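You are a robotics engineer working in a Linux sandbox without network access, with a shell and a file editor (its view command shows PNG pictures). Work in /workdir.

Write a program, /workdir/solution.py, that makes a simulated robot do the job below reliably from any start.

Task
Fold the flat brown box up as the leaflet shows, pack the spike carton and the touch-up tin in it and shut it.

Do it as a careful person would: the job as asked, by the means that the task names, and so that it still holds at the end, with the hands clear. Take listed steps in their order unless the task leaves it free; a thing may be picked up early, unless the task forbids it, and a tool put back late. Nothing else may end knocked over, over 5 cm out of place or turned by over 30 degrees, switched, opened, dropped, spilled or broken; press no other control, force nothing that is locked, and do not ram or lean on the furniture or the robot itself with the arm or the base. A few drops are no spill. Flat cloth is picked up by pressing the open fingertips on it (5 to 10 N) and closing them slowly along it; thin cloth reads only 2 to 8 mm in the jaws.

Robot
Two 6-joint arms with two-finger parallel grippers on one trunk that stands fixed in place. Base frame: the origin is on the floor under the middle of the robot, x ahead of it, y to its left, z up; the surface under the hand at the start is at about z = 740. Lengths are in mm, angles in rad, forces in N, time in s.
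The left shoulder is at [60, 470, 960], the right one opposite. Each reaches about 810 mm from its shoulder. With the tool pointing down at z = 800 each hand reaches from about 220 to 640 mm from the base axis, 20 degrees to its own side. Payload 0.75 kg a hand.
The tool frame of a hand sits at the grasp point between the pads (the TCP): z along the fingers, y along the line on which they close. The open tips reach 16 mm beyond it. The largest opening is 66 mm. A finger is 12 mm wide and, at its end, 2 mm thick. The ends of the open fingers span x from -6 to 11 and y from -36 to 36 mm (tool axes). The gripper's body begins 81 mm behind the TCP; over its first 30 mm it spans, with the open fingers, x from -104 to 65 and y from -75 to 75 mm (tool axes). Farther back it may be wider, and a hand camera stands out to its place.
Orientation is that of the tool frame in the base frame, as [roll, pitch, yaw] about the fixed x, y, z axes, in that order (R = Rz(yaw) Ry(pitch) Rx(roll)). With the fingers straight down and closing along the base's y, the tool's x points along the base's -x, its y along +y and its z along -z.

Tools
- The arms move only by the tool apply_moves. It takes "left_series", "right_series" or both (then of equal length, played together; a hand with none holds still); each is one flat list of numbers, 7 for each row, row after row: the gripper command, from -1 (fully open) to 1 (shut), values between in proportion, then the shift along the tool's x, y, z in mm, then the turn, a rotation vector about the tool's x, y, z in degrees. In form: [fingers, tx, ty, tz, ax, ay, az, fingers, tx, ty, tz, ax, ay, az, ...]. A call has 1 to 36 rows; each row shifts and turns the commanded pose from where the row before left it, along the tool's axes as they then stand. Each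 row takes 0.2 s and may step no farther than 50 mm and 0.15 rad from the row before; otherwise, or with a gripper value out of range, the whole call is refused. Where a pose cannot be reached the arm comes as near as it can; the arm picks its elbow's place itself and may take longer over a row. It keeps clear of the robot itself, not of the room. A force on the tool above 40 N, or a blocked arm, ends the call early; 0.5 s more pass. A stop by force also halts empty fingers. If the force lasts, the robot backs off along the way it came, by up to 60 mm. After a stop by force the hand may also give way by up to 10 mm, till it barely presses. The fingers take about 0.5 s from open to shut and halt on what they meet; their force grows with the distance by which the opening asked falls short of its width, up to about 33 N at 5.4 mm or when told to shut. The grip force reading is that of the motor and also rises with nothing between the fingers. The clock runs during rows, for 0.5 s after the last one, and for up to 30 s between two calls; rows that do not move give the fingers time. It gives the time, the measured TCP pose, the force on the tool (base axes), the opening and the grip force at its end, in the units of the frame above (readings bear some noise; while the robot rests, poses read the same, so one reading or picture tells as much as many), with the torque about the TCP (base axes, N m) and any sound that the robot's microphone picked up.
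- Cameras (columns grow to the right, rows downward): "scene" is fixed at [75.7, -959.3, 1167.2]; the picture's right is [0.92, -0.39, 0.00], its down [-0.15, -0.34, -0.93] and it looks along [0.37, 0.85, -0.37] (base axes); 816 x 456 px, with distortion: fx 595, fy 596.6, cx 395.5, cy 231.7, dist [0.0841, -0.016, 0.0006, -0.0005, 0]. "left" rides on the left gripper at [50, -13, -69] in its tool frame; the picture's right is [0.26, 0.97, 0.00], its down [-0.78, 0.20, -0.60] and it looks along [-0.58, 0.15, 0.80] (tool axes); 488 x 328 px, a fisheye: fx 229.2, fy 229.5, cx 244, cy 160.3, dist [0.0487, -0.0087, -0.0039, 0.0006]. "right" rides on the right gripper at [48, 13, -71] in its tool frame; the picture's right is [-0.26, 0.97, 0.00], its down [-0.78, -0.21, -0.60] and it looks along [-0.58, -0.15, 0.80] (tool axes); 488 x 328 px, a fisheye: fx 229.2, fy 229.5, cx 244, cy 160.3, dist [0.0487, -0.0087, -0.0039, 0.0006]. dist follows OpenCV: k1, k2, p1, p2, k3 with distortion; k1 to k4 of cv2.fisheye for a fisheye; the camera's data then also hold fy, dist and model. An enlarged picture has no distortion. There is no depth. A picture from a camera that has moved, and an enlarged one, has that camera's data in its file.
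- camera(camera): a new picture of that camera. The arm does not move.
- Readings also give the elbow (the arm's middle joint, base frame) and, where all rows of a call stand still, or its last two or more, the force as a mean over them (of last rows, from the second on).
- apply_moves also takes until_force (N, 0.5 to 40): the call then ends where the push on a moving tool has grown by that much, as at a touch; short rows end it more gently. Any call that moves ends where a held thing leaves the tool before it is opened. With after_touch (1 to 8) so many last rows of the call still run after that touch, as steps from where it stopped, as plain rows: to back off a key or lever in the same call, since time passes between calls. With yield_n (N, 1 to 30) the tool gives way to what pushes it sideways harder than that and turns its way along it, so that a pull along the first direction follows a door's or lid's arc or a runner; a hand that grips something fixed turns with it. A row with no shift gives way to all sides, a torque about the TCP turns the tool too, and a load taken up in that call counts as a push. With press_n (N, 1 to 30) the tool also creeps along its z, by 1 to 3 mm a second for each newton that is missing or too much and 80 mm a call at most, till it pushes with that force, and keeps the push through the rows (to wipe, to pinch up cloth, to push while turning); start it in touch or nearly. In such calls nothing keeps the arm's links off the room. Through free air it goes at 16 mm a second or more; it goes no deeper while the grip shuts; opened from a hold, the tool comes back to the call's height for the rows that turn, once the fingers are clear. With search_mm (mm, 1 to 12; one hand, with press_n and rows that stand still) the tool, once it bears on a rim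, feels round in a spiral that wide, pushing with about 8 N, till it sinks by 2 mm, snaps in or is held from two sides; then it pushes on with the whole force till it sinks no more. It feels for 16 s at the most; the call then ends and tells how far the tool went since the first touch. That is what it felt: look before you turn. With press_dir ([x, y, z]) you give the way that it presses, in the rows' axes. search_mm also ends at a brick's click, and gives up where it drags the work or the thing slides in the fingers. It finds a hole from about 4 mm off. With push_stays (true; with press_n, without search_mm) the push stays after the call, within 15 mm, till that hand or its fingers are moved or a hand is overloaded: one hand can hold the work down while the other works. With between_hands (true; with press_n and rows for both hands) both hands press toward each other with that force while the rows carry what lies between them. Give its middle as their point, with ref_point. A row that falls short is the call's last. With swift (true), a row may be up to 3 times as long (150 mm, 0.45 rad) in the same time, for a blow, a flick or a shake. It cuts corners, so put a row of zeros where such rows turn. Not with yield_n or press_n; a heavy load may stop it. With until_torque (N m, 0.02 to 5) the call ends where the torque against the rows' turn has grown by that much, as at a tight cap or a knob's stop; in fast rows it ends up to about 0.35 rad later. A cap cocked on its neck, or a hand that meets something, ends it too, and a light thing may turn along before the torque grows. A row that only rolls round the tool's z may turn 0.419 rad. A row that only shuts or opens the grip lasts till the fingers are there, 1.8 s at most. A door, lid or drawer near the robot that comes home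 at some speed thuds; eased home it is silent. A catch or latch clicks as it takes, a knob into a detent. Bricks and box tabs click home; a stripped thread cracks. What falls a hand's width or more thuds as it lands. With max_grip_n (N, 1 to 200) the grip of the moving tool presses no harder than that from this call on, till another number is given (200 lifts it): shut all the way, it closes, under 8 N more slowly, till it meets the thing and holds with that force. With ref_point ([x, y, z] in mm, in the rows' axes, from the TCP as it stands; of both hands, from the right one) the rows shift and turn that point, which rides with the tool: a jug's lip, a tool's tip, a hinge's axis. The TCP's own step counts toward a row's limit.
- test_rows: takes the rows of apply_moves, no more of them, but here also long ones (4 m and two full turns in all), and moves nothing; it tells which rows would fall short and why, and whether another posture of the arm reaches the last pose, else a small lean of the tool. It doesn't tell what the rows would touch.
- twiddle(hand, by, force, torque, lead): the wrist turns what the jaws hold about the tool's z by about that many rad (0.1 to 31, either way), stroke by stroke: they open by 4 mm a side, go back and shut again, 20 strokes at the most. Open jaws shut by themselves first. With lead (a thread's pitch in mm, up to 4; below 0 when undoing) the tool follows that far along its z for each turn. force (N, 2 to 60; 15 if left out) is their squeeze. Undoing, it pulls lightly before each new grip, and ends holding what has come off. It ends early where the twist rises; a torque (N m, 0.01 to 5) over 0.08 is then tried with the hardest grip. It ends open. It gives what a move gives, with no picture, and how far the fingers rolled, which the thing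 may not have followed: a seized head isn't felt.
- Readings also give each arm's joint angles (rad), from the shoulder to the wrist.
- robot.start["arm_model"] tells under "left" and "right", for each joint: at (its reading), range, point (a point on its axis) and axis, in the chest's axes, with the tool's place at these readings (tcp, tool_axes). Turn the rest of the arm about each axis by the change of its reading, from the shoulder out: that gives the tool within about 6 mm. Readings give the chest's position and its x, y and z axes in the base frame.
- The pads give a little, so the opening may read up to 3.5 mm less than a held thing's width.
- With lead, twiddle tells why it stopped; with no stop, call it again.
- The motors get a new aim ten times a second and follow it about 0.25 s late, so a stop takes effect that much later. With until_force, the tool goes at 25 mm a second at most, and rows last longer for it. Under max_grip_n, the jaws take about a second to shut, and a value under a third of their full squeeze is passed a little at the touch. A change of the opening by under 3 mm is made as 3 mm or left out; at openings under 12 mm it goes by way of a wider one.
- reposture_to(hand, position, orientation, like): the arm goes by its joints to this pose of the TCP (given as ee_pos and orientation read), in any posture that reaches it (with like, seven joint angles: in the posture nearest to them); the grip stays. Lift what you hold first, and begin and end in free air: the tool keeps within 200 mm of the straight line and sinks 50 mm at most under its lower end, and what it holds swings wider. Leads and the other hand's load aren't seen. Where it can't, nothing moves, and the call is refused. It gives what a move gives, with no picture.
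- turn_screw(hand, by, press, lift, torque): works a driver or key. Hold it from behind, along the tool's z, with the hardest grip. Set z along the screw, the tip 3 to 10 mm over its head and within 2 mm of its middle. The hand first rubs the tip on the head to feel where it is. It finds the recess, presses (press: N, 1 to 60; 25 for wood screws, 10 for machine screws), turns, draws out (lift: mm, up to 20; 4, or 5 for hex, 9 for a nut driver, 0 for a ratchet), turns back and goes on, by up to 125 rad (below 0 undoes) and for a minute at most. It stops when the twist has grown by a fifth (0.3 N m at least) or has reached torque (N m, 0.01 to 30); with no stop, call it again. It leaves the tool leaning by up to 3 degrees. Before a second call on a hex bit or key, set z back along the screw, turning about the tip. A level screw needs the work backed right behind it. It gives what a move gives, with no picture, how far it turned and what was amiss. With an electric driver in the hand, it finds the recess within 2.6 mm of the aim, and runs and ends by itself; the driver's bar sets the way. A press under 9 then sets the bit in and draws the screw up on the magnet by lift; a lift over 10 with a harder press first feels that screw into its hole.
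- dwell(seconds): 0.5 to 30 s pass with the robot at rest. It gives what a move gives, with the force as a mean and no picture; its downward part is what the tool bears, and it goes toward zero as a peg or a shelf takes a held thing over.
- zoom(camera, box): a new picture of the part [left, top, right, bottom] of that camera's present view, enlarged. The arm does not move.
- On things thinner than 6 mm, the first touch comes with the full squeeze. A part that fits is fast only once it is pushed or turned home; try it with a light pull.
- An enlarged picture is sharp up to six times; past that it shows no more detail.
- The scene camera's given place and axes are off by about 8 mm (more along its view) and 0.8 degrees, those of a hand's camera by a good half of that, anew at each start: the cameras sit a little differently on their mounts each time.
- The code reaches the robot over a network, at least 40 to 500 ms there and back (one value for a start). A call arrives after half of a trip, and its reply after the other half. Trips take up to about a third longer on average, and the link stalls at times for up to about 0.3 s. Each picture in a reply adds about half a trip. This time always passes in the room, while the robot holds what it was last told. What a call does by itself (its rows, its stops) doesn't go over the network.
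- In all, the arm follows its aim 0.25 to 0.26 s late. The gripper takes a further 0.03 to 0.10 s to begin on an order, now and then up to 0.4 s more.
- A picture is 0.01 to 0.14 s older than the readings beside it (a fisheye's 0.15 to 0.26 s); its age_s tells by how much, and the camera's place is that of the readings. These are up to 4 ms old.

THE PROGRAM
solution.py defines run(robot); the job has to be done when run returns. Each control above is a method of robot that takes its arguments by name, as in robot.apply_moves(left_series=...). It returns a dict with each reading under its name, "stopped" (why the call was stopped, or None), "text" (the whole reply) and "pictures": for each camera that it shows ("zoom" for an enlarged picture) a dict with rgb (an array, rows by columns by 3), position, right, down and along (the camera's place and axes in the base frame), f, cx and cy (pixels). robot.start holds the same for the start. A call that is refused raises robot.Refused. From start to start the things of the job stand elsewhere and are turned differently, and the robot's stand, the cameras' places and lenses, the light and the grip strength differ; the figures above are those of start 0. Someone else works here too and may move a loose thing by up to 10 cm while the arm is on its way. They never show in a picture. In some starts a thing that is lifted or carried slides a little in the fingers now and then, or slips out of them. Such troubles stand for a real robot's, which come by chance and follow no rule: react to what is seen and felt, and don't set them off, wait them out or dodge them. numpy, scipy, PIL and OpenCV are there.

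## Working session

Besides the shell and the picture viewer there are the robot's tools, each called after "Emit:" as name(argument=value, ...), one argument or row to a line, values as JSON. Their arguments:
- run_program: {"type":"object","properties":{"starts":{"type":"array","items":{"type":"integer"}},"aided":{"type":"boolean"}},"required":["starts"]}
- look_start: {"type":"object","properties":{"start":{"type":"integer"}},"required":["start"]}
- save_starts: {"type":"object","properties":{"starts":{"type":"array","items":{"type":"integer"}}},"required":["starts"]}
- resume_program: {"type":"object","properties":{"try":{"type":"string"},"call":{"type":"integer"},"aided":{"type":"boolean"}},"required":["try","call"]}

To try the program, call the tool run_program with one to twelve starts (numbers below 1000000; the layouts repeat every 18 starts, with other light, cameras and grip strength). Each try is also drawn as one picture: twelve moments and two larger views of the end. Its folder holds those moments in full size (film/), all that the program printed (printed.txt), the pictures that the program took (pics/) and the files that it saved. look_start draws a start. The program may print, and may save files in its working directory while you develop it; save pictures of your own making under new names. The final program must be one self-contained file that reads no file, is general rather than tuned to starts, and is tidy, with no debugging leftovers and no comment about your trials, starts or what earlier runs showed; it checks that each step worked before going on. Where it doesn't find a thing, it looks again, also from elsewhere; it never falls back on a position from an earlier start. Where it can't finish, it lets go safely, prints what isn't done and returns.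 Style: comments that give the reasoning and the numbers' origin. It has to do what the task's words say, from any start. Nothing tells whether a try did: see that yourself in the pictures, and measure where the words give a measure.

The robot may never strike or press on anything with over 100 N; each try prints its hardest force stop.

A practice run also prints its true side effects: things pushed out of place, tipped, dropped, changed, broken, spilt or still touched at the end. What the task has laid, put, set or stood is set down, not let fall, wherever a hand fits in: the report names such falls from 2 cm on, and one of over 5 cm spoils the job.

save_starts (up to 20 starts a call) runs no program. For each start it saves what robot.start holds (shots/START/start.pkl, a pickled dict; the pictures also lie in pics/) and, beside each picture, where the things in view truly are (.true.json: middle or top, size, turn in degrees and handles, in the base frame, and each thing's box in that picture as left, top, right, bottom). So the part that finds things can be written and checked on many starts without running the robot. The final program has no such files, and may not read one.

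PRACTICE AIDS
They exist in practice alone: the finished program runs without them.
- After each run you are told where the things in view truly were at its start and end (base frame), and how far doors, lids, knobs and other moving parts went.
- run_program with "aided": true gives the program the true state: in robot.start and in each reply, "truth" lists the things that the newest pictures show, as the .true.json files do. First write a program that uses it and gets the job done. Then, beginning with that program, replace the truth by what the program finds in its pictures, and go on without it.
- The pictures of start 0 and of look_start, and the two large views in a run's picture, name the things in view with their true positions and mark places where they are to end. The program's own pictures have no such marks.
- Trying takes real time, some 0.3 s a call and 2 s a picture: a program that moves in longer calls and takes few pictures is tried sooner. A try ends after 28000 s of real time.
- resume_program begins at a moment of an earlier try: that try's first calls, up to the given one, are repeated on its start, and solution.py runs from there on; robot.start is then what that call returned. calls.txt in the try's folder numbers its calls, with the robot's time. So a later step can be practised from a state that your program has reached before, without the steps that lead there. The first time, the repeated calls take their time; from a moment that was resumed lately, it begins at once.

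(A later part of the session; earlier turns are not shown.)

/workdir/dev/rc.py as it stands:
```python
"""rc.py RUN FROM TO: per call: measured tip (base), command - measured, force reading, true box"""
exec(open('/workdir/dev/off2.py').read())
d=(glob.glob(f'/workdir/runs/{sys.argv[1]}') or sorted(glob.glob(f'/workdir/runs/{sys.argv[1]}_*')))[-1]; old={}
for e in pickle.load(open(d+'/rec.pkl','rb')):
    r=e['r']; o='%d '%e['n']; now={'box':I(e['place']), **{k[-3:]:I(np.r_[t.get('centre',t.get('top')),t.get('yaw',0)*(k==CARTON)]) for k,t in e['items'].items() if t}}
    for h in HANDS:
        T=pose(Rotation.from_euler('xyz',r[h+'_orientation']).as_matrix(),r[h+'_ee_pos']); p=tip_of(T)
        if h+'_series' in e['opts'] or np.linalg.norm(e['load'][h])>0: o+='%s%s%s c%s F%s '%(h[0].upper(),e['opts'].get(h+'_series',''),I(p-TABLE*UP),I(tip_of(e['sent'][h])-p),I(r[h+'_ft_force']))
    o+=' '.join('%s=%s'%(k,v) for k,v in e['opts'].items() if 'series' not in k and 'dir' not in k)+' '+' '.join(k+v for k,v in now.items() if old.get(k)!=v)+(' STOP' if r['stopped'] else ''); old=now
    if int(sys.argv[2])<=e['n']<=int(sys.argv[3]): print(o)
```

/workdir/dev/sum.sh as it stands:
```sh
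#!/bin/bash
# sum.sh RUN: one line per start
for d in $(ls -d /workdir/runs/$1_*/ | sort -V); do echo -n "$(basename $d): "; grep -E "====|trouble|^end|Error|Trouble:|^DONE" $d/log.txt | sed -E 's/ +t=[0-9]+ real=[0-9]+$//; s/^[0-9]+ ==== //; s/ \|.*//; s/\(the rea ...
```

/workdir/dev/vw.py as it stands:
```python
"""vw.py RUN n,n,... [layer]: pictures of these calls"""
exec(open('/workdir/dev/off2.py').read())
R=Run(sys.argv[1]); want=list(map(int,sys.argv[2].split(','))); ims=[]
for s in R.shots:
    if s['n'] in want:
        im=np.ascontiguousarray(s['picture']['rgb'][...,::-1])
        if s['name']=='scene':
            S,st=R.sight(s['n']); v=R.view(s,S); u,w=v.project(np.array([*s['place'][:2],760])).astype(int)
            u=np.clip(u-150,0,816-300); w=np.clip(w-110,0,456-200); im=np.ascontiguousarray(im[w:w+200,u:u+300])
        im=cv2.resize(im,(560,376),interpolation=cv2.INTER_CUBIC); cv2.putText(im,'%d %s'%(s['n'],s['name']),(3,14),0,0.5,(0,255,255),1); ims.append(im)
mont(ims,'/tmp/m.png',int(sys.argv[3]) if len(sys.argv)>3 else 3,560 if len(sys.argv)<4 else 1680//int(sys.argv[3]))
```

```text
truly, at the end (base frame, mm): flat brown box middle [403.0, -23.0, 741.0], turned -2.0 degrees; blue spike middle [501.0, -505.0, 785.0], turned -90.0 degrees; flat brown box wall top middle [400.0, -101.0, 795.0], turned to 89.2 degrees (shut 90.0, open 0.0); blue spike middle [551.0, -505.0, 785.0], turned -90.0 degrees; flat brown box front wall middle [400.0, -105.0, 768.0], turned to 89.5 degrees (shut 90.0, open 0.0); flat brown box inner wall middle [400.0, -97.0, 768.0], turned to 90.0 degrees (shut 90.0, open 0.0); blue spike middle [603.0, -505.0, 785.0], turned -90.0 degrees; flat brown box back wall middle [407.0, 60.0, 768.0], turned to 87.8 degrees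 (shut 90.0, open 0.0); drilled block middle [578.0, -505.0, 760.0], turned -90.0 degrees; flat brown box left back ear middle [349.0, 58.0, 768.0], turned to 89.5 degrees (shut 90.0, open 0.0); flat brown box lid middle [404.0, -16.0, 791.0], turned to 94.6 degrees (shut 90.0, open 0.0); flat brown box left side middle [317.0, -19.0, 768.0], turned to 89.7 degrees (shut 90.0, open 0.0); flat brown box left lid wing middle [324.0, -15.0, 771.0], turned to 97.8 degrees (shut 90.0, open 0.0); blue spike middle [657.0, -505.0, 785.0], turned -90.0 degrees; flat brown box right side middle [490.0, -26.0, 768.0], turned to 89.7 degrees (shut 90.0, open 0.0); leaflet middle [727.0, -142.0, 873.0], turned -65.0 degrees
truly, parts that move: flat brown box lid flap turns from 90 (shut) to 0 (open) degrees: -0 at the start, -0 to 119.3 on the way, 85.1 at the end; flat brown box right lid wing turns from 90 (shut) to 0 (open) degrees: -0 at the start, -0 to 172 on the way, 99.8 at the end; flat brown box lid turns from 90 (shut) to 0 (open) degrees: 0.1 at the start, -1.1 to 94.7 on the way, 94.6 at the end; flat brown box left lid wing turns from 90 (shut) to 0 (open) degrees: -0 at the start, -0 to 172 on the way, 97.8 at the end; flat brown box back wall turns from 90 (shut) to 0 (open) degrees: -0.1 at the start, -1.6 to 90.5 on the way, 87.8 at the end; flat brown box right back ear turns from 90 (shut) to 0 (open) degrees: -0 at the start, -78.6 to 138.3 on the way, 89.5 at the end; flat brown box left side turns from 90 (shut) to 0 (open) degrees: -0 at the start, -0 to 160.8 on the way, 89.7 at the end; flat brown box front wall turns from 90 (shut) to 0 (open) degrees: 0 at the start, 0 to 90.9 on the way, 89.5 at the end

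start 12: the program ran to its end; ended at 945 s after 493 calls; force stops 0; side effects: none; picture: runs/083_start12/film.png
truly, at the start (base frame, mm): flat brown box middle [441.0, -44.0, 742.0], turned -161.0 degrees; spike carton middle [459.0, 231.0, 750.0], turned -81.0 degrees; flat brown box inside top [442.0, -45.0, 743.0], turned -161.0 degrees; touch-up tin middle [345.0, 231.0, 750.0], turned 29.0 degrees; flat brown box inner wall middle [386.0, 115.0, 742.0], turned to 0.0 degrees (shut 90.0, open 0.0); flat brown box wall top middle [395.0, 87.0, 742.0], turned to -0.0 degrees (shut 90.0, open 0.0); flat brown box left front ear middle [512.0, 95.0, 742.0], turned to -0.0 degrees (shut 90.0, open 0.0); flat brown box front wall middle [405.0, 59.0, 742.0], turned to 0.0 degrees (shut 90.0, open 0.0); flat brown box right side middle [334.0, -81.0, 742.0], turned to -0.0 degrees (shut 90.0, open 0.0); flat brown box right front ear middle [299.0, 20.0, 742.0], turned to -0.0 degrees (shut 90.0, open 0.0); flat brown box right back ear middle [370.0, -183.0, 742.0], turned to -0.0 degrees (shut 90.0, open 0.0); flat brown box back wall middle [477.0, -146.0, 742.0], turned to -0.1 degrees (shut 90.0, open 0.0); flat brown box left side middle [548.0, -6.0, 742.0], turned to -0.0 degrees (shut 90.0, open 0.0); flat brown box right lid wing middle [416.0, -280.0, 741.0], turned to -0.0 degrees (shut 90.0, open 0.0); flat brown box lid middle [511.0, -243.0, 741.0], turned to 0.1 degrees (shut 90.0, open 0.0); leaflet middle [744.0, 23.0, 873.0], turned -76.0 degrees
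truly, at the end (base frame, mm): flat brown box middle [406.0, 11.0, 741.0], turned -178.0 degrees; blue spike middle [501.0, -505.0, 785.0], turned -90.0 degrees; blue spike middle [551.0, -505.0, 785.0], turned -90.0 degrees; flat brown box wall top middle [404.0, 90.0, 795.0], turned to 87.6 degrees (shut 90.0, open 0.0); flat brown box front wall middle [404.0, 93.0, 768.0], turned to 89.5 degrees (shut 90.0, open 0.0); flat brown box right front ear middle [346.0, 88.0, 768.0], turned to 89.6 degrees (shut 90.0, open 0.0); flat brown box inner wall middle [404.0, 86.0, 769.0], turned to 91.6 degrees (shut 90.0, open 0.0); blue spike middle [603.0, -505.0, 785.0], turned -90.0 degrees; drilled block middle [578.0, -505.0, 760.0], turned -90.0 degrees; flat brown box back wall middle [408.0, -71.0, 768.0], turned to 87.8 degrees (shut 90.0, open 0.0); blue spike middle [657.0, -505.0, 785.0], turned -90.0 degrees; flat brown box lid middle [406.0, 4.0, 791.0], turned to 94.7 degrees (shut 90.0, open 0.0); flat brown box right side middle [319.0, 9.0, 768.0], turned to 89.7 degrees (shut 90.0, open 0.0); flat brown box right lid wing middle [327.0, 4.0, 771.0], turned to 97.8 degrees (shut 90.0, open 0.0); flat brown box left side middle [493.0, 14.0, 768.0], turned to 89.7 degrees (shut 90.0, open 0.0)
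truly, parts that move: flat brown box inner wall turns from 90 (shut) to 0 (open) degrees: 0 at the start, 0 to 109.3 on the way, 91.6 at the end; flat brown box wall top turns from 90 (shut) to 0 (open) degrees: -0 at the start, -0.2 to 97.3 on the way, 87.6 at the end; flat brown box left front ear turns from 90 (shut) to 0 (open) degrees: -0 at the start, -78.8 to 137.3 on the way, 89.6 at the end; flat brown box front wall turns from 90 (shut) to 0 (open) degrees: 0 at the start, -0.1 to 91.9 on the way, 89.5 at the end; flat brown box right side turns from 90 (shut) to 0 (open) degrees: -0 at the start, -0 to 160.7 on the way, 89.7 at the end; flat brown box right front ear turns from 90 (shut) to 0 (open) degrees: -0 at the start, -77 to 139.5 on the way, 89.6 at the end; flat brown box right back ear turns from 90 (shut) to 0 (open) degrees: -0 at the start, -76.9 to 140.9 on the way, 89.5 at the end; flat brown box back wall turns from 90 (shut) to 0 (open) degrees: -0.1 at the start, -1.7 to 90.5 on the way, 87.8 at the end

start 15: the program ran to its end; ended at 1089 s after 529 calls; force stops 1, the hardest at 40 N; side effects: none; picture: runs/083_start15/film.png
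truly, at the start (base frame, mm): flat brown box middle [475.0, -125.0, 742.0], turned 137.0 degrees; spike carton middle [363.0, 158.0, 750.0], turned 54.0 degrees; flat brown box inside top [474.0, -126.0, 743.0], turned 137.0 degrees; touch-up tin middle [296.0, -12.0, 750.0], turned -54.0 degrees; flat brown box right front ear middle [465.0, 31.0, 742.0], turned to -0.0 degrees (shut 90.0, open 0.0); flat brown box right back ear middle [319.0, -127.0, 742.0], turned to -0.0 degrees (shut 90.0, open 0.0); flat brown box right lid wing middle [254.0, -213.0, 741.0], turned to -0.0 degrees (shut 90.0, open 0.0); flat brown box back wall middle [401.0, -204.0, 742.0], turned to -0.1 degrees (shut 90.0, open 0.0); flat brown box right side middle [392.0, -48.0, 742.0], turned to -0.0 degrees (shut 90.0, open 0.0); flat brown box lid middle [331.0, -280.0, 741.0], turned to 0.1 degrees (shut 90.0, open 0.0); flat brown box inner wall middle [589.0, -2.0, 742.0], turned to 0.0 degrees (shut 90.0, open 0.0); flat brown box wall top middle [569.0, -24.0, 742.0], turned to -0.0 degrees (shut 90.0, open 0.0); flat brown box front wall middle [548.0, -46.0, 742.0], turned to 0.0 degrees (shut 90.0, open 0.0); flat brown box left back ear middle [484.0, -281.0, 742.0], turned to -0.0 degrees (shut 90.0, open 0.0); flat brown box lid flap middle [264.0, -352.0, 741.0], turned to -0.0 degrees (shut 90.0, open 0.0); flat brown box left lid wing middle [404.0, -352.0, 741.0], turned to -0.0 degrees (shut 90.0, open 0.0)
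truly, at the end (base frame, mm): flat brown box middle [410.0, 20.0, 741.0], turned -177.0 degrees; flat brown box wall top middle [406.0, 98.0, 795.0], turned to 88.3 degrees (shut 90.0, open 0.0); flat brown box front wall middle [406.0, 102.0, 768.0], turned to 89.5 degrees (shut 90.0, open 0.0); flat brown box right front ear middle [349.0, 96.0, 768.0], turned to 89.6 degrees (shut 90.0, open 0.0); flat brown box inner wall middle [406.0, 95.0, 769.0], turned to 91.4 degrees (shut 90.0, open 0.0); blue spike middle [551.0, -555.0, 785.0], turned -90.0 degrees; flat brown box back wall middle [414.0, -63.0, 768.0], turned to 87.8 degrees (shut 90.0, open 0.0); blue spike middle [601.0, -555.0, 785.0], turned -90.0 degrees; flat brown box lid middle [410.0, 13.0, 791.0], turned to 94.7 degrees (shut 90.0, open 0.0); flat brown box right side middle [323.0, 16.0, 768.0], turned to 89.7 degrees (shut 90.0, open 0.0); flat brown box right lid wing middle [331.0, 12.0, 771.0], turned to 97.6 degrees (shut 90.0, open 0.0); drilled block middle [628.0, -555.0, 760.0], turned -90.0 degrees; blue spike middle [653.0, -555.0, 785.0], turned -90.0 degrees; flat brown box left side middle [496.0, 24.0, 768.0], turned to 89.7 degrees (shut 90.0, open 0.0); blue spike middle [707.0, -555.0, 785.0], turned -90.0 degrees; leaflet middle [788.0, -204.0, 873.0], turned -94.0 degrees
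truly, parts that move: flat brown box right front ear turns from 90 (shut) to 0 (open) degrees: -0 at the start, -77.5 to 138 on the way, 89.6 at the end; flat brown box right back ear turns from 90 (shut) to 0 (open) degrees: -0 at the start, -77.4 to 140.4 on the way, 89.5 at the end; flat brown box right lid wing turns from 90 (shut) to 0 (open) degrees: -0 at the start, -0 to 172 on the way, 97.6 at the end; flat brown box back wall turns from 90 (shut) to 0 (open) degrees: -0.1 at the start, -1.7 to 90.5 on the way, 87.8 at the end; flat brown box right side turns from 90 (shut) to 0 (open) degrees: -0 at the start, -0 to 160.8 on the way, 89.7 at the end; flat brown box lid turns from 90 (shut) to 0 (open) degrees: 0.1 at the start, -1.3 to 94.7 on the way, 94.7 at the end; flat brown box inner wall turns from 90 (shut) to 0 (open) degrees: 0 at the start, 0 to 109.7 on the way, 91.4 at the end; flat brown box wall top turns from 90 (shut) to 0 (open) degrees: -0 at the start, -0.1 to 98.4 on the way, 88.3 at the end

start 16: the program ran to its end; ended at 1168 s after 508 calls; force stops 0; side effects: none; picture: runs/083_start16/film.png
truly, at the start (base frame, mm): flat brown box middle [546.0, -244.0, 741.0], turned 30.0 degrees; spike carton middle [340.0, 25.0, 753.0], turned -114.0 degrees; flat brown box inside top [545.0, -242.0, 743.0], turned 30.0 degrees; touch-up tin middle [454.0, 131.0, 750.0], turned -137.0 degrees; flat brown box lid flap middle [392.0, 25.0, 741.0], turned to -0.0 degrees (shut 90.0, open 0.0); flat brown box lid middle [441.0, -60.0, 742.0], turned to 0.0 degrees (shut 90.0, open 0.0); flat brown box left lid wing middle [351.0, -108.0, 742.0], turned to 0.0 degrees (shut 90.0, open 0.0); flat brown box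 right lid wing middle [528.0, -6.0, 742.0], turned to 0.0 degrees (shut 90.0, open 0.0); flat brown box left side middle [448.0, -300.0, 741.0], turned to 0.0 degrees (shut 90.0, open 0.0); flat brown box left back ear middle [395.0, -206.0, 741.0], turned to 0.0 degrees (shut 90.0, open 0.0); flat brown box back wall middle [492.0, -150.0, 741.0], turned to -0.0 degrees (shut 90.0, open 0.0); flat brown box left front ear middle [502.0, -393.0, 742.0], turned to 0.0 degrees (shut 90.0, open 0.0); flat brown box right back ear middle [591.0, -94.0, 741.0], turned to 0.0 degrees (shut 90.0, open 0.0); flat brown box front wall middle [600.0, -338.0, 741.0], turned to -0.0 degrees (shut 90.0, open 0.0); flat brown box wall top middle [615.0, -363.0, 741.0], turned to 0.0 degrees (shut 90.0, open 0.0); blue spike middle [551.0, -555.0, 785.0], turned -90.0 degrees
truly, at the end (base frame, mm): flat brown box middle [413.0, -19.0, 741.0], turned -1.0 degrees; flat brown box wall top middle [411.0, -97.0, 795.0], turned to 90.1 degrees (shut 90.0, open 0.0); flat brown box front wall middle [411.0, -101.0, 768.0], turned to 89.5 degrees (shut 90.0, open 0.0); flat brown box inner wall middle [411.0, -94.0, 768.0], turned to 89.2 degrees (shut 90.0, open 0.0); blue spike middle [551.0, -555.0, 785.0], turned -90.0 degrees; flat brown box back wall middle [415.0, 64.0, 768.0], turned to 87.8 degrees (shut 90.0, open 0.0); flat brown box left back ear middle [358.0, 61.0, 768.0], turned to 89.5 degrees (shut 90.0, open 0.0); blue spike middle [601.0, -555.0, 785.0], turned -90.0 degrees; flat brown box lid middle [413.0, -12.0, 791.0], turned to 94.7 degrees (shut 90.0, open 0.0); flat brown box left side middle [327.0, -17.0, 768.0], turned to 89.7 degrees (shut 90.0, open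 0.0); flat brown box left lid wing middle [335.0, -12.0, 771.0], turned to 98.6 degrees (shut 90.0, open 0.0); flat brown box right side middle [500.0, -21.0, 768.0], turned to 89.7 degrees (shut 90.0, open 0.0); blue spike middle [653.0, -555.0, 785.0], turned -90.0 degrees; drilled block middle [628.0, -555.0, 760.0], turned -90.0 degrees; blue spike middle [707.0, -555.0, 785.0], turned -90.0 degrees
truly, parts that move: flat brown box lid flap turns from 90 (shut) to 0 (open) degrees: -0 at the start, -0 to 115.6 on the way, 85.1 at the end; flat brown box lid turns from 90 (shut) to 0 (open) degrees: 0 at the start, -1.2 to 94.7 on the way, 94.7 at the end; flat brown box left lid wing turns from 90 (shut) to 0 (open) degrees: 0 at the start, 0 to 172 on the way, 98.6 at the end; flat brown box right lid wing turns from 90 (shut) to 0 (open) degrees: 0 at the start, 0 to 172 on the way, 99.4 at the end; flat brown box left side turns from 90 (shut) to 0 (open) degrees: 0 at the start, 0 to 160.8 on the way, 89.7 at the end; flat brown box left back ear turns from 90 (shut) to 0 (open) degrees: 0 at the start, -77.4 to 140.9 on the way, 89.5 at the end; flat brown box back wall turns from 90 (shut) to 0 (open) degrees: -0 at the start, -1.7 to 90.5 on the way, 87.8 at the end; flat brown box left front ear turns from 90 (shut) to 0 (open) degrees: 0 at the start, -77.4 to 137.9 on the way, 89.6 at the end

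start 17: the program ran to its end; ended at 1235 s after 541 calls; force stops 0; side effects: none; picture: runs/083_start17/film.png
truly, at the start (base frame, mm): flat brown box middle [482.0, -186.0, 742.0], turned 169.0 degrees; spike carton middle [564.0, 74.0, 750.0], turned 19.0 degrees; flat brown box inside top [482.0, -188.0, 743.0], turned 169.0 degrees; touch-up tin middle [375.0, 83.0, 750.0], turned 42.0 degrees; flat brown box right back ear middle [350.0, -270.0, 742.0], turned to -0.0 degrees (shut 90.0, open 0.0); flat brown box right side middle [371.0, -164.0, 742.0], turned to -0.0 degrees (shut 90.0, open 0.0); flat brown box back wall middle [461.0, -292.0, 742.0], turned to -0.1 degrees (shut 90.0, open 0.0); flat brown box right lid wing middle [341.0, -377.0, 741.0], turned to -0.0 degrees (shut 90.0, open 0.0); flat brown box right front ear middle [391.0, -59.0, 742.0], turned to -0.0 degrees (shut 90.0, open 0.0); flat brown box lid middle [442.0, -393.0, 741.0], turned to 0.1 degrees (shut 90.0, open 0.0); flat brown box front wall middle [502.0, -80.0, 742.0], turned to 0.0 degrees (shut 90.0, open 0.0); flat brown box inner wall middle [514.0, -21.0, 742.0], turned to 0.0 degrees (shut 90.0, open 0.0); flat brown box wall top middle [508.0, -50.0, 742.0], turned to -0.0 degrees (shut 90.0, open 0.0); flat brown box left back ear middle [572.0, -313.0, 742.0], turned to -0.0 degrees (shut 90.0, open 0.0); flat brown box left side middle [593.0, -207.0, 742.0], turned to -0.0 degrees (shut 90.0, open 0.0); flat brown box left lid wing middle [542.0, -416.0, 741.0], turned to -0.0 degrees (shut 90.0, open 0.0)
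truly, at the end (base frame, mm): flat brown box middle [397.0, 33.0, 741.0], turned -179.0 degrees; flat brown box wall top middle [396.0, 112.0, 794.0], turned to 91.2 degrees (shut 90.0, open 0.0); flat brown box front wall middle [396.0, 115.0, 768.0], turned to 89.5 degrees (shut 90.0, open 0.0); flat brown box right front ear middle [339.0, 111.0, 768.0], turned to 89.6 degrees (shut 90.0, open 0.0); flat brown box inner wall middle [396.0, 108.0, 768.0], turned to 88.0 degrees (shut 90.0, open 0.0); flat brown box back wall middle [398.0, -49.0, 768.0], turned to 87.8 degrees (shut 90.0, open 0.0); flat brown box lid middle [397.0, 26.0, 791.0], turned to 94.6 degrees (shut 90.0, open 0.0); blue spike middle [551.0, -605.0, 785.0], turned -90.0 degrees; flat brown box right side middle [310.0, 32.0, 768.0], turned to 89.7 degrees (shut 90.0, open 0.0); flat brown box right lid wing middle [318.0, 28.0, 771.0], turned to 98.7 degrees (shut 90.0, open 0.0); flat brown box left side middle [484.0, 35.0, 768.0], turned to 89.7 degrees (shut 90.0, open 0.0); blue spike middle [601.0, -605.0, 785.0], turned -90.0 degrees; drilled block middle [628.0, -605.0, 760.0], turned -90.0 degrees; blue spike middle [653.0, -605.0, 785.0], turned -90.0 degrees
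truly, parts that move: flat brown box right back ear turns from 90 (shut) to 0 (open) degrees: -0 at the start, -78.2 to 141.5 on the way, 89.5 at the end; flat brown box right side turns from 90 (shut) to 0 (open) degrees: -0 at the start, -0 to 161 on the way, 89.7 at the end; flat brown box back wall turns from 90 (shut) to 0 (open) degrees: -0.1 at the start, -1.4 to 90.5 on the way, 87.8 at the end; flat brown box right lid wing turns from 90 (shut) to 0 (open) degrees: -0 at the start, -0 to 172 on the way, 98.7 at the end; flat brown box right front ear turns from 90 (shut) to 0 (open) degrees: -0 at the start, -78.3 to 140 on the way, 89.6 at the end; flat brown box lid turns from 90 (shut) to 0 (open) degrees: 0.1 at the start, -1.1 to 94.7 on the way, 94.6 at the end; flat brown box front wall turns from 90 (shut) to 0 (open) degrees: 0 at the start, -1.9 to 90.6 on the way, 89.5 at the end; flat brown box inner wall turns from 90 (shut) to 0 (open) degrees: 0 at the start, -0.2 to 109.5 on the way, 88 at the end

start 18: the program ran to its end; ended at 1008 s after 506 calls; force stops 0; side effects: none; picture: runs/083_start18/film.png
truly, at the start (base frame, mm): flat brown box middle [348.0, -198.0, 742.0], turned -157.0 degrees; spike carton middle [417.0, 92.0, 750.0], turned 35.0 degrees; flat brown box inside top [349.0, -199.0, 743.0], turned -157.0 degrees; touch-up tin middle [304.0, 113.0, 750.0], turned -9.0 degrees; flat brown box back wall middle [391.0, -298.0, 742.0], turned to -0.1 degrees (shut 90.0, open 0.0); flat brown box right side middle [244.0, -242.0, 742.0], turned to -0.0 degrees (shut 90.0, open 0.0); flat brown box left side middle [453.0, -154.0, 742.0], turned to -0.0 degrees (shut 90.0, open 0.0); flat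 brown box front wall middle [306.0, -98.0, 742.0], turned to 0.0 degrees (shut 90.0, open 0.0); flat brown box right back ear middle [287.0, -341.0, 742.0], turned to -0.0 degrees (shut 90.0, open 0.0); flat brown box left back ear middle [495.0, -253.0, 742.0], turned to -0.0 degrees (shut 90.0, open 0.0); flat brown box inner wall middle [283.0, -44.0, 742.0], turned to 0.0 degrees (shut 90.0, open 0.0); flat brown box wall top middle [294.0, -71.0, 742.0], turned to -0.0 degrees (shut 90.0, open 0.0); flat brown box right front ear middle [202.0, -143.0, 742.0], turned to -0.0 degrees (shut 90.0, open 0.0); flat brown box left front ear middle [410.0, -55.0, 742.0], turned to -0.0 degrees (shut 90.0, open 0.0); flat brown box lid middle [431.0, -392.0, 741.0], turned to 0.1 degrees (shut 90.0, open 0.0); flat brown box right lid wing middle [338.0, -435.0, 741.0], turned to -0.0 degrees (shut 90.0, open 0.0)
truly, at the end (base frame, mm): flat brown box middle [401.0, 23.0, 741.0], turned -180.0 degrees; flat brown box wall top middle [401.0, 101.0, 794.0], turned to 90.6 degrees (shut 90.0, open 0.0); blue spike middle [501.0, -555.0, 785.0], turned -90.0 degrees; flat brown box front wall middle [401.0, 105.0, 768.0], turned to 89.5 degrees (shut 90.0, open 0.0); flat brown box right front ear middle [343.0, 101.0, 768.0], turned to 89.6 degrees (shut 90.0, open 0.0); flat brown box inner wall middle [401.0, 97.0, 768.0], turned to 88.6 degrees (shut 90.0, open 0.0); flat brown box lid flap middle [401.0, 93.0, 766.0], turned to 85.3 degrees (shut 90.0, open 0.0); blue spike middle [551.0, -555.0, 785.0], turned -90.0 degrees; flat brown box back wall middle [402.0, -60.0, 768.0], turned to 87.8 degrees (shut 90.0, open 0.0); blue spike middle [603.0, -555.0,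 785.0], turned -90.0 degrees; drilled block middle [578.0, -555.0, 760.0], turned -90.0 degrees; flat brown box lid middle [401.0, 16.0, 791.0], turned to 94.5 degrees (shut 90.0, open 0.0); flat brown box right side middle [314.0, 22.0, 768.0], turned to 89.7 degrees (shut 90.0, open 0.0); flat brown box right lid wing middle [322.0, 18.0, 771.0], turned to 98.3 degrees (shut 90.0, open 0.0); blue spike middle [657.0, -555.0, 785.0], turned -90.0 degrees; flat brown box left side middle [488.0, 23.0, 768.0], turned to 89.7 degrees (shut 90.0, open 0.0)
truly, parts that move: flat brown box back wall turns from 90 (shut) to 0 (open) degrees: -0.1 at the start, -1.2 to 90.5 on the way, 87.8 at the end; flat brown box right side turns from 90 (shut) to 0 (open) degrees: -0 at the start, -0 to 160.8 on the way, 89.7 at the end; flat brown box left side turns from 90 (shut) to 0 (open) degrees: -0 at the start, -0 to 161.1 on the way, 89.7 at the end; flat brown box front wall turns from 90 (shut) to 0 (open) degrees: 0 at the start, -0.1 to 90.8 on the way, 89.5 at the end; flat brown box right back ear turns from 90 (shut) to 0 (open) degrees: -0 at the start, -77.3 to 139.9 on the way, 89.5 at the end; flat brown box left back ear turns from 90 (shut) to 0 (open) degrees: -0 at the start, -78.7 to 138.1 on the way, 89.5 at the end; flat brown box inner wall turns from 90 (shut) to 0 (open) degrees: 0 at the start, 0 to 109.6 on the way, 88.6 at the end; flat brown box wall top turns from 90 (shut) to 0 (open) degrees: -0 at the start, -0.2 to 98.4 on the way, 90.6 at the end

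start 21: the program ran to its end; ended at 910 s after 476 calls; force stops 0; side effects: none; picture: runs/083_start21/film.png
truly, at the start (base frame, mm): flat brown box middle [442.0, 9.0, 742.0], turned -164.0 degrees; spike carton middle [620.0, 271.0, 750.0], turned 24.0 degrees; flat brown box inside top [442.0, 8.0, 743.0], turned -164.0 degrees; touch-up tin middle [347.0, 264.0, 750.0], turned 120.0 degrees; flat brown box right side middle [333.0, -23.0, 742.0], turned to -0.0 degrees (shut 90.0, open 0.0); flat brown box right front ear middle [303.0, 81.0, 742.0], turned to -0.0 degrees (shut 90.0, open 0.0); flat brown box right back ear middle [364.0, -126.0, 742.0], turned to -0.0 degrees (shut 90.0, open 0.0); flat brown box front wall middle [411.0, 113.0, 742.0], turned to 0.0 degrees (shut 90.0, open 0.0); flat brown box inner wall middle [395.0, 170.0, 742.0], turned to 0.0 degrees (shut 90.0, open 0.0); flat brown box back wall middle [473.0, -94.0, 742.0], turned to -0.1 degrees (shut 90.0, open 0.0); flat brown box wall top middle [403.0, 142.0, 742.0], turned to -0.0 degrees (shut 90.0, open 0.0); flat brown box left side middle [551.0, 41.0, 742.0], turned to -0.0 degrees (shut 90.0, open 0.0); flat brown box left front ear middle [520.0, 144.0, 742.0], turned to -0.0 degrees (shut 90.0, open 0.0); flat brown box right lid wing middle [404.0, -225.0, 741.0], turned to -0.0 degrees (shut 90.0, open 0.0); flat brown box left back ear middle [581.0, -62.0, 742.0], turned to -0.0 degrees (shut 90.0, open 0.0); flat brown box lid middle [502.0, -193.0, 741.0], turned to 0.1 degrees (shut 90.0, open 0.0)
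truly, at the end (base frame, mm): flat brown box middle [408.0, 14.0, 741.0], turned -180.0 degrees; blue spike middle [503.0, -434.0, 785.0], turned -81.0 degrees; blue spike middle [552.0, -426.0, 785.0], turned -81.0 degrees; blue spike middle [603.0, -417.0, 785.0], turned -81.0 degrees; drilled block middle [579.0, -422.0, 760.0], turned -81.0 degrees; flat brown box wall top middle [407.0, 93.0, 795.0], turned to 86.7 degrees (shut 90.0, open 0.0); flat brown box front wall middle [407.0, 96.0, 768.0], turned to 89.5 degrees (shut 90.0, open 0.0); flat brown box right front ear middle [350.0, 92.0, 768.0], turned to 89.6 degrees (shut 90.0, open 0.0); flat brown box inner wall middle [407.0, 89.0, 769.0], turned to 92.6 degrees (shut 90.0, open 0.0); blue spike middle [657.0, -408.0, 785.0], turned -81.0 degrees; flat brown box back wall middle [408.0, -68.0, 768.0], turned to 87.8 degrees (shut 90.0, open 0.0); flat brown box lid middle [408.0, 7.0, 791.0], turned to 94.7 degrees (shut 90.0, open 0.0); flat brown box right side middle [321.0, 14.0, 768.0], turned to 89.7 degrees (shut 90.0, open 0.0); flat brown box right lid wing middle [329.0, 9.0, 771.0], turned to 98.5 degrees (shut 90.0, open 0.0); flat brown box left side middle [494.0, 15.0, 768.0], turned to 89.7 degrees (shut 90.0, open 0.0); short shutter middle [548.0, -700.0, 806.0], turned -90.0 degrees
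truly, parts that move: flat brown box right side turns from 90 (shut) to 0 (open) degrees: -0 at the start, -0 to 160.5 on the way, 89.7 at the end; flat brown box right front ear turns from 90 (shut) to 0 (open) degrees: -0 at the start, -76.4 to 141.3 on the way, 89.6 at the end; flat brown box right back ear turns from 90 (shut) to 0 (open) degrees: -0 at the start, -76.3 to 140.8 on the way, 89.5 at the end; flat brown box front wall turns from 90 (shut) to 0 (open) degrees: 0 at the start, -0.1 to 91.3 on the way, 89.5 at the end; flat brown box inner wall turns from 90 (shut) to 0 (open) degrees: 0 at the start, 0 to 109.9 on the way, 92.6 at the end; flat brown box back wall turns from 90 (shut) to 0 (open) degrees: -0.1 at the start, -1.8 to 90.5 on the way, 87.8 at the end; flat brown box wall top turns from 90 (shut) to 0 (open) degrees: -0 at the start, -0.2 to 98.6 on the way, 86.7 at the end; flat brown box left side turns from 90 (shut) to 0 (open) degrees: -0 at the start, -0 to 161.2 on the way, 89.7 at the end
```

```bash
cd /workdir; dev/sum.sh 083 | sed 's/near;far;be.;be.;fe.;fe.;/A;/; s/front bent;front wall;tabs;back wall;/B;/'; cut -c1-220 runs/083_start7/log.txt | head -60; head -12 runs/083_start1/log.txt; python3 dev/rc.py 083_start1 10 19
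```

```text
083_start1: near;17 trouble the carton is not in the jaws;near;35 trouble the carton is not where it was;near;52 trouble the carton is not where it was;near;69 trouble the carton is not where it was;<run_path>.Trouble: not done: near;end n=84;
083_start2: A;B;wing-;wing+;flap;lid up;tabs again;carton;tin;lid shut;DONE ;end n=509;
083_start6: A;B;wing-;wing+;flap;lid up;tabs again;carton;tin;lid shut;DONE ;end n=478;
083_start7: near;30 trouble the tin is not in the jaws;near;74 trouble the box is not where it was;<run_path>.Trouble: the box is not where it was;<run_path>.Trouble: the box is not to be seen;end n=89;
083_start9: A;B;wing+;wing-;flap;lid up;tabs again;carton;tin;lid shut;DONE ;end n=505;
083_start11: near;34 trouble (left hand):  40 N ;A;B;wing-;wing+;flap;lid up;tabs again;carton;tin;lid shut;DONE ;end n=520;
083_start12: A;B;wing+;wing-;flap;lid up;tabs again;carton;tin;lid shut;DONE ;end n=493;
083_start15: near;61 trouble (left hand):  40 N ;A;B;wing+;wing-;flap;lid up;tabs again;carton;tin;lid shut;DONE ;end n=529;
083_start16: A;B;wing-;wing+;flap;lid up;tabs again;carton;tin;lid shut;DONE ;end n=508;
083_start17: A;B;wing+;wing-;flap;lid up;tabs again;carton;tin;lid shut;DONE ;end n=541;
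083_start18: A;B;wing+;wing-;flap;lid up;tabs again;carton;tin;lid shut;DONE ;end n=506;
083_start21: A;B;wing+;wing-;flap;lid up;tabs again;carton;tin;lid shut;DONE ;end n=476;
begin (460,-122,137) {'ton': '(468,161,102)', 'tin': '(339,126,0)'} | box(457,-117,137) ton(465,167,750,102,0) tin(336,133,750,0,0)

10 ==== near side  t=9 real=19
10 park spike carton 19.3 -55.9 | 
10 carry spike carton 24.0 L(239,-99,165)(0,0,0) w66 f(-8,-1,0) (530,195,90) | 
12 item spike carton (471,158,102) | 
15 felt L(185,-212,-5)(2,-1,0) w66 f(-2,-1,2) | 
17 grip L(185,-212,-5)(2,-1,-1) w49 f(1,-1,-1) | 
20 down L(164,-279,-4)(-1,0,0) w49 f(3,1,1) | ton(528,202,752,90,0)
23 item spike carton (534,193,90) | 
23 park touch-up tin 19.0 -85.1 | 
23 carry touch-up tin 15.9 L(166,-280,77)(1,-1,0) w60 f(0,0,-3) (235,135,30) | 
25 item touch-up tin (342,129,0) | 
28 felt L(261,-103,-2)(4,-2,0) w66 f(0,-1,3) | tin(378,210,750,0,0)
30 grip L(261,-103,-2)(4,-2,-1) w0 f(-2,0,-1) | 
30 trouble the touch-up tin is not in the jaws | 
45 item spike carton (532,194,88) | 
45 item touch-up tin (382,201,0) | 

45 ==== near side  t=70 real=101
45 park touch-up tin 18.7 -90.5 | 
45 carry touch-up tin 22.7 L(246,-101,174)(1,0,4) w66 f(-8,0,1) (265,250,0) | 
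47 item touch-up tin (380,203,0) | 
50 felt L(285,-182,0)(2,0,0) w66 f(0,0,3) | 
52 grip L(286,-181,0)(3,1,-1) w52 f(-1,0,0) | 
55 down L(403,-137,2)(4,1,0) w52 f(0,-1,7) | tin(261,257,751,0,0)
58 item touch-up tin (265,251,0) | 
58 slide 4.6 (415,-50,-166) (55,-110) (0,170) | 
60 look l 1.00/80 err(2,-5,0) d(2,0,0) | 
64 slid L(106,-111,4)(-13,-8,5) w0 f(-13,-1,16) R(-19,160,3)(7,6,1) w0 f(6,11,16) | box(455,-96,146)d(16,-14,9)
65 slid L(153,-98,5)(-18,-22,9) w0 f(-15,-2,20) R(-44,125,3)(3,6,1) w0 f(5,8,10) | box(451,-67,162)d(20,-22,16)
66 slid L(184,-74,4)(-20,-35,12) w0 f(-10,-7,21) R(-66,85,3)(-4,8,2) w0 f(3,11,13) | box(446,-46,177)d(11,-18,15)
74 look lrs 0.00/445,0.00/115,0.09/143 err(26,-64,44) d(26,7,-1) | BW=-40 T=41 box(364,2,149)d(84,-44,-28)
74 trouble the box is not where it was | 
if 'side' in name else 6 if borne else 99)
                       ~~~~~~~~~~^^^^^^^^^^^^^^^^^^^^^^^^^^^^^^^^^^^^^^^^^^^^^^^^^^^^^^^^^^^^^^^^^^^^^^^^^^^^^^^^^^^^
  File "solution.py", line 1461, in ready
    self.slide(to) if self.angles['back'] < 10 else self.lower(to)
    ~~~~~~~~~~^^^^
  File "solution.py", line 1366, in slide
    self.inspect(mm=15, deg=5)
    ~~~~~~~~~~~~^^^^^^^^^^^^^^
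  File "solution.py", line 1339, in inspect
    return self.look([*HANDS, 'scene'], list(expected), mm, deg)
           ~~~~~~~~~^^^^^^^^^^^^^^^^^^^^^^^^^^^^^^^^^^^^^^^^^^^^
  File "solution.py", line 1251, in look
    raise Trouble('the box is not where it was')
<run_path>.Trouble: the box is not where it was

During handling of the above exception, another exception occurred:

Traceback (most recent call last):
  File "solution.py", line 1849, in run
    J.work(); log('DONE', J.status())
    ~~~~~~^^
  File "solution.py", line 1740, in work
    self.recover()
    ~~~~~~~~~~~~^^
  File "solution.py", line 1723, in recover
    self.find(views)
begin (453,-159,-18) {'ton': '(595,169,-158)', 'tin': '(334,139,0)'} | box(442,-162,-18) ton(582,164,752,-159,2) tin(325,137,750,0,0)

10 ==== near side  t=11 real=27
10 park spike carton 11.5 -26.6 | 
10 carry spike carton 21.1 L(-177,237,163)(-2,5,-11) w66 f(7,-3,-2) (630,200,-180) | 
12 item spike carton (597,171,-158) | 
15 felt L(34,362,8)(-2,1,0) w66 f(-4,1,5) | box(443,-159,-17)d(0,3,1) ton(589,151,767,-170,86)
17 grip L(34,361,9)(-2,1,-1) w19 f(5,-1,1) | box(444,-157,-17)d(0,2,0) ton(582,168,767,-160,89)
17 trouble the spike carton is not in the jaws | 
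33 item spike carton None | 
33 item touch-up tin (335,140,0) | 

11 L8(589,183,66) c(1,-7,6) F(-8,6,1) R8(355,-335,190) c(-1,-4,1) F(5,2,-1)  
13 L3(592,182,26) c(-2,-3,-2) F(0,-2,6)  ton(583,164,753,-159)
14 L6(591,177,7) c(-1,3,-10) F(-8,5,8)  box(443,-159,-17) ton(589,151,767,-170)
15 L7(591,177,6) c(-4,3,-15) F(-4,3,5) press_n=3 
16 L1(591,177,7) c(0,2,-6) F(4,-2,2)  
17 L3(591,177,6) c(0,2,-6) F(4,-3,1) max_grip_n=20 box(444,-157,-17) ton(582,168,767,-160)
18 L3(590,178,6) c(0,1,-6) F(0,0,-1) max_grip_n=200 box(443,-157,-17) ton(581,169,767,-160)
19 L5(588,180,27) c(4,-3,12) F(2,-1,-4)  
```

```bash
cd /workdir && python3 dev/rc.py 083_start7 59 74; python3 dev/vw.py 083_start7 60,72,73,74 2; grep -h "^[0-9]* slid" runs/083_start{9,15,17,16,11}/log.txt | cut -c1-150 | head -50
```

```text
59 L11(494,8,66) c(3,-1,-2) F(-2,3,2) R11(338,-246,67) c(-3,-2,-8) F(1,1,3)  
61 L7(492,8,14) c(-2,-1,-8) F(0,-1,2) R7(338,-245,16) c(-4,-4,-6) F(0,1,3)  
62 L6(491,8,5) c(0,3,-5) F(-4,5,7) R6(336,-250,8) c(-4,-2,0) F(2,2,2) press_n=3 box(458,-118,137)
63 L7(492,7,5) c(4,12,-22) F(-3,1,13) R7(335,-253,4) c(-4,-5,-7) F(0,2,4) press_n=8 box(458,-119,136)
64 L9(457,42,6) c(-27,13,-22) F(10,-8,16) R9(359,-253,4) c(6,-10,-11) F(-12,-4,16) press_n=8 box(455,-96,146)
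65 L9(414,66,6) c(-39,7,-20) F(13,-9,20) R9(401,-244,4) c(4,-9,-13) F(-9,-2,10) press_n=8 box(451,-67,162)
66 L8(375,70,6) c(-50,-1,-18) F(12,-2,21) R8(444,-229,4) c(1,-5,-15) F(-10,-6,13) press_n=8 box(446,-46,177)
67 L13(321,58,5) c(-30,0,-30) F(9,0,12) R13(451,-220,4) c(-4,-7,-17) F(-7,-4,10) press_n=8 box(418,-40,-172)
68 L5(322,58,19) c(0,1,-1) F(3,-7,-5) R5(452,-221,18) c(-2,-1,-1) F(6,4,-4)  box(419,-39,-171)
69 L3(322,59,50) c(0,1,-1) F(2,-5,-6) R3(450,-221,48) c(4,2,4) F(0,-1,-4)  box(418,-38,-171)
70 L2(320,59,65) c(2,0,7) F(2,-3,-5) R2(453,-219,67) c(1,1,7) F(0,-1,-4)  box(415,-37,-171)
71 L14(405,119,163) c(4,0,9) F(1,0,-5) R14(409,-213,162) c(-4,-1,3) F(6,4,-1)  box(364,2,149)
36 slide 19.8 (415,-50,-166) (0,-170) (0,110) | 
42 slid L(-21,-197,2)(12,0,0) w0 f(6,7,11) R(5,89,2)(2,5,0) w0 f(-1,6,9) | box(410,-111,-150)d(-7,-16,-4)
43 slid L(-57,-217,2)(11,-1,0) w0 f(5,6,12) R(5,64,2)(4,4,0) w0 f(4,5,8) | box(408,-88,-156)d(-10,-21,-6)
44 slid L(-91,-232,2)(10,-1,0) w0 f(5,7,10) R(4,40,2)(5,4,0) w0 f(6,5,8) | box(407,-67,-162)d(-8,-20,-6)
78 slide 19.8 (357,-105,-176) (0,-170) (0,110) | 
84 slid L(15,-170,2)(4,-4,0) w0 f(-2,-4,5) R(30,116,3)(-2,-2,0) w0 f(-9,-3,10) | box(393,-67,-166)d(19,5,-3)
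85 slid L(24,-159,2)(5,-4,0) w0 f(0,-7,10) R(59,125,3)(-4,0,0) w0 f(-10,-2,10) | box(376,-83,-169)d(20,11,-3)
86 slid L(33,-148,1)(4,-5,0) w0 f(-1,-8,8) R(88,134,3)(-5,1,0) w0 f(-11,-2,10) | box(360,-98,-173)d(19,12,-4)
171 slide 19.8 (372,2,180) (0,-170) (0,110) | 
177 slid L(5,-193,1)(13,13,4) w0 f(1,8,16) R(10,74,5)(10,1,1) w0 f(6,5,6) | box(349,-83,-175)d(2,-19,0)
178 slid L(-11,-232,1)(12,11,3) w0 f(0,9,14) R(3,37,6)(10,0,1) w0 f(6,5,5) | box(356,-49,-177)d(-10,-33,-2)
179 slid L(-26,-264,1)(12,14,4) w0 f(0,10,15) R(-3,3,6)(9,2,0) w0 f(6,6,5) | box(363,-19,-178)d(-9,-30,-1)
284 slide 18.8 (398,120,180) (0,-30) (0,270) | 
290 slid L(-4,-74,4)(5,0,0) w0 f(-2,10,8) R(-1,236,4)(3,7,0) w0 f(4,7,9) | box(377,29,-179)d(-5,-33,0)
291 slid L(-15,-117,4)(4,0,0) w0 f(-2,8,8) R(-9,194,4)(2,8,0) w0 f(5,8,9) | box(386,67,-179)d(-10,-38,0)
292 slid L(-22,-160,4)(5,-1,0) w0 f(-1,8,6) R(-15,152,4)(2,8,0) w0 f(5,7,8) | box(392,103,-179)d(-7,-36,0)
300 slide 19.8 (398,120,180) (0,-30) (0,270) | 
306 slid L(2,-33,5)(1,2,0) w0 f(-5,10,7) R(1,271,5)(0,4,0) w0 f(0,4,11) | 
307 slid L(3,-37,4)(2,3,0) w0 f(-4,10,8) R(2,269,5)(-1,6,0) w0 f(4,8,12) | box(396,114,-180)d(0,-3,0)
308 slid L(3,-41,4)(3,3,0) w0 f(-4,10,11) R(2,266,5)(-1,7,0) w0 f(4,7,10) | box(395,117,-180)d(1,-3,0)
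37 slide 1.8 (415,-50,-166) (55,-110) (0,170) | 
43 slid L(105,-106,5)(-15,-10,1) w0 f(-11,-6,13) R(4,158,3)(13,6,6) w0 f(4,11,14) | box(465,-102,146)d(23,-10,9)
44 slid L(161,-89,4)(-17,-21,-2) w0 f(-6,-8,13) R(-16,125,3)(10,5,4) w0 f(2,13,16) | box(455,-71,163)d(26,-20,17)
45 slid L(207,-44,4)(-11,-16,-2) w0 f(-4,-8,11) R(-31,83,3)(4,4,2) w0 f(1,11,11) | box(436,-47,-177)d(25,-17,20) ton(543,182,750,119,0)
102 slide 19.8 (357,-105,-176) (0,-170) (0,110) | 
108 slid L(19,-163,2)(-4,-5,0) w0 f(-4,-1,10) R(35,122,1)(0,-3,0) w0 f(-10,-5,11) | box(407,-53,-171)d(23,11,-2)
109 slid L(44,-146,2)(0,-4,0) w0 f(-1,-6,10) R(67,138,2)(-2,-2,0) w0 f(-10,-5,10) | box(383,-74,-173)d(27,17,-2)
110 slid L(65,-130,2)(0,-5,0) w0 f(0,-7,10) R(98,154,1)(-3,-2,0) w0 f(-10,-5,11) | box(360,-95,-174)d(25,18,-1)
178 slide 19.8 (372,2,180) (0,-170) (0,110) | 
184 slid L(3,-202,1)(7,6,1) w0 f(-1,8,12) R(5,79,4)(6,3,0) w0 f(4,7,7) | box(353,-74,-178)d(0,-27,0)
185 slid L(-6,-238,2)(6,6,1) w0 f(-2,9,12) R(1,42,4)(8,2,0) w0 f(4,6,7) | box(358,-42,-179)d(-6,-32,-1)
186 slid L(-15,-272,1)(6,7,1) w0 f(-2,8,11) R(-4,9,4)(7,4,0) w0 f(4,7,7) | box(363,-12,-180)d(-6,-30,-1)
309 slide 19.3 (398,120,180) (0,-30) (0,270) | 
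315 slid L(-8,-73,7)(4,0,0) w0 f(0,9,9) R(-1,235,2)(5,5,-1) w0 f(4,7,8) | box(375,32,-178)d(-7,-33,-1)
316 slid L(-19,-115,7)(3,0,0) w0 f(-2,8,8) R(-7,195,2)(4,7,-1) w0 f(5,8,8) | box(383,67,-179)d(-9,-35,-1)
317 slid L(-29,-155,7)(4,1,0) w0 f(-1,9,9) R(-14,154,2)(4,6,-1) w0 f(4,7,8) | box(391,102,-179)d(-9,-35,0)
325 slide 19.8 (398,120,180) (0,-30) (0,270) | 
331 slid L(1,-33,7)(1,3,0) w0 f(-5,11,8) R(1,269,3)(0,3,0) w0 f(0,4,12) | 
332 slid L(2,-38,7)(1,2,0) w0 f(-3,10,10) R(2,266,3)(1,4,0) w0 f(2,8,10) | box(394,116,-180)d(1,-4,-1)
333 slid L(2,-42,7)(2,2,0) w0 f(-5,9,10) R(3,263,3)(1,5,0) w0 f(3,7,9) | box(394,120,-180)d(0,-4,0)
36 slide 2.4 (415,-50,-166) (55,-170) (0,110) | 
42 slid L(93,-207,4)(-15,0,5) w0 f(-11,9,13) R(8,88,4)(-10,17,5) w0 f(0,9,17) | box(481,-160,169)d(6,-25,0)
43 slid L(134,-233,4)(-28,5,9) w0 f(-16,13,18) R(24,39,4)(-12,15,4) w0 f(1,9,17) | box(475,-109,169)d(16,-49,0)
44 slid L(173,-257,4)(-39,7,13) w0 f(-22,14,24) R(37,-8,5)(-15,15,4) w0 f(0,11,17) | box(471,-61,168)d(13,-46,-1)
52 slide 17.4 (415,-50,-166) (0,-170) (0,110) | 
58 slid L(37,-173,2)(-5,-6,0) w0 f(-12,3,8) R(2,113,5)(2,-1,0) w0 f(0,-7,11) | box(454,-38,170)d(4,1,2)
59 slid L(74,-165,2)(-8,-9,0) w0 f(-11,0,10) R(0,115,5)(2,-1,0) w0 f(3,-2,11) | box(450,-39,172)d(4,2,2)
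60 slid L(111,-151,2)(-9,-10,0) w0 f(-10,0,9) R(-2,117,5)(1,2,0) w0 f(5,1,8) | box(444,-41,176)d(6,3,4)
68 slide 19.8 (415,-50,-166) (0,-170) (0,110) | 
74 slid L(17,-175,3)(-8,-5,0) w0 f(-10,4,10) R(2,110,6)(1,0,0) w0 f(-5,0,13) | box(439,-41,180)d(3,-1,2)
```

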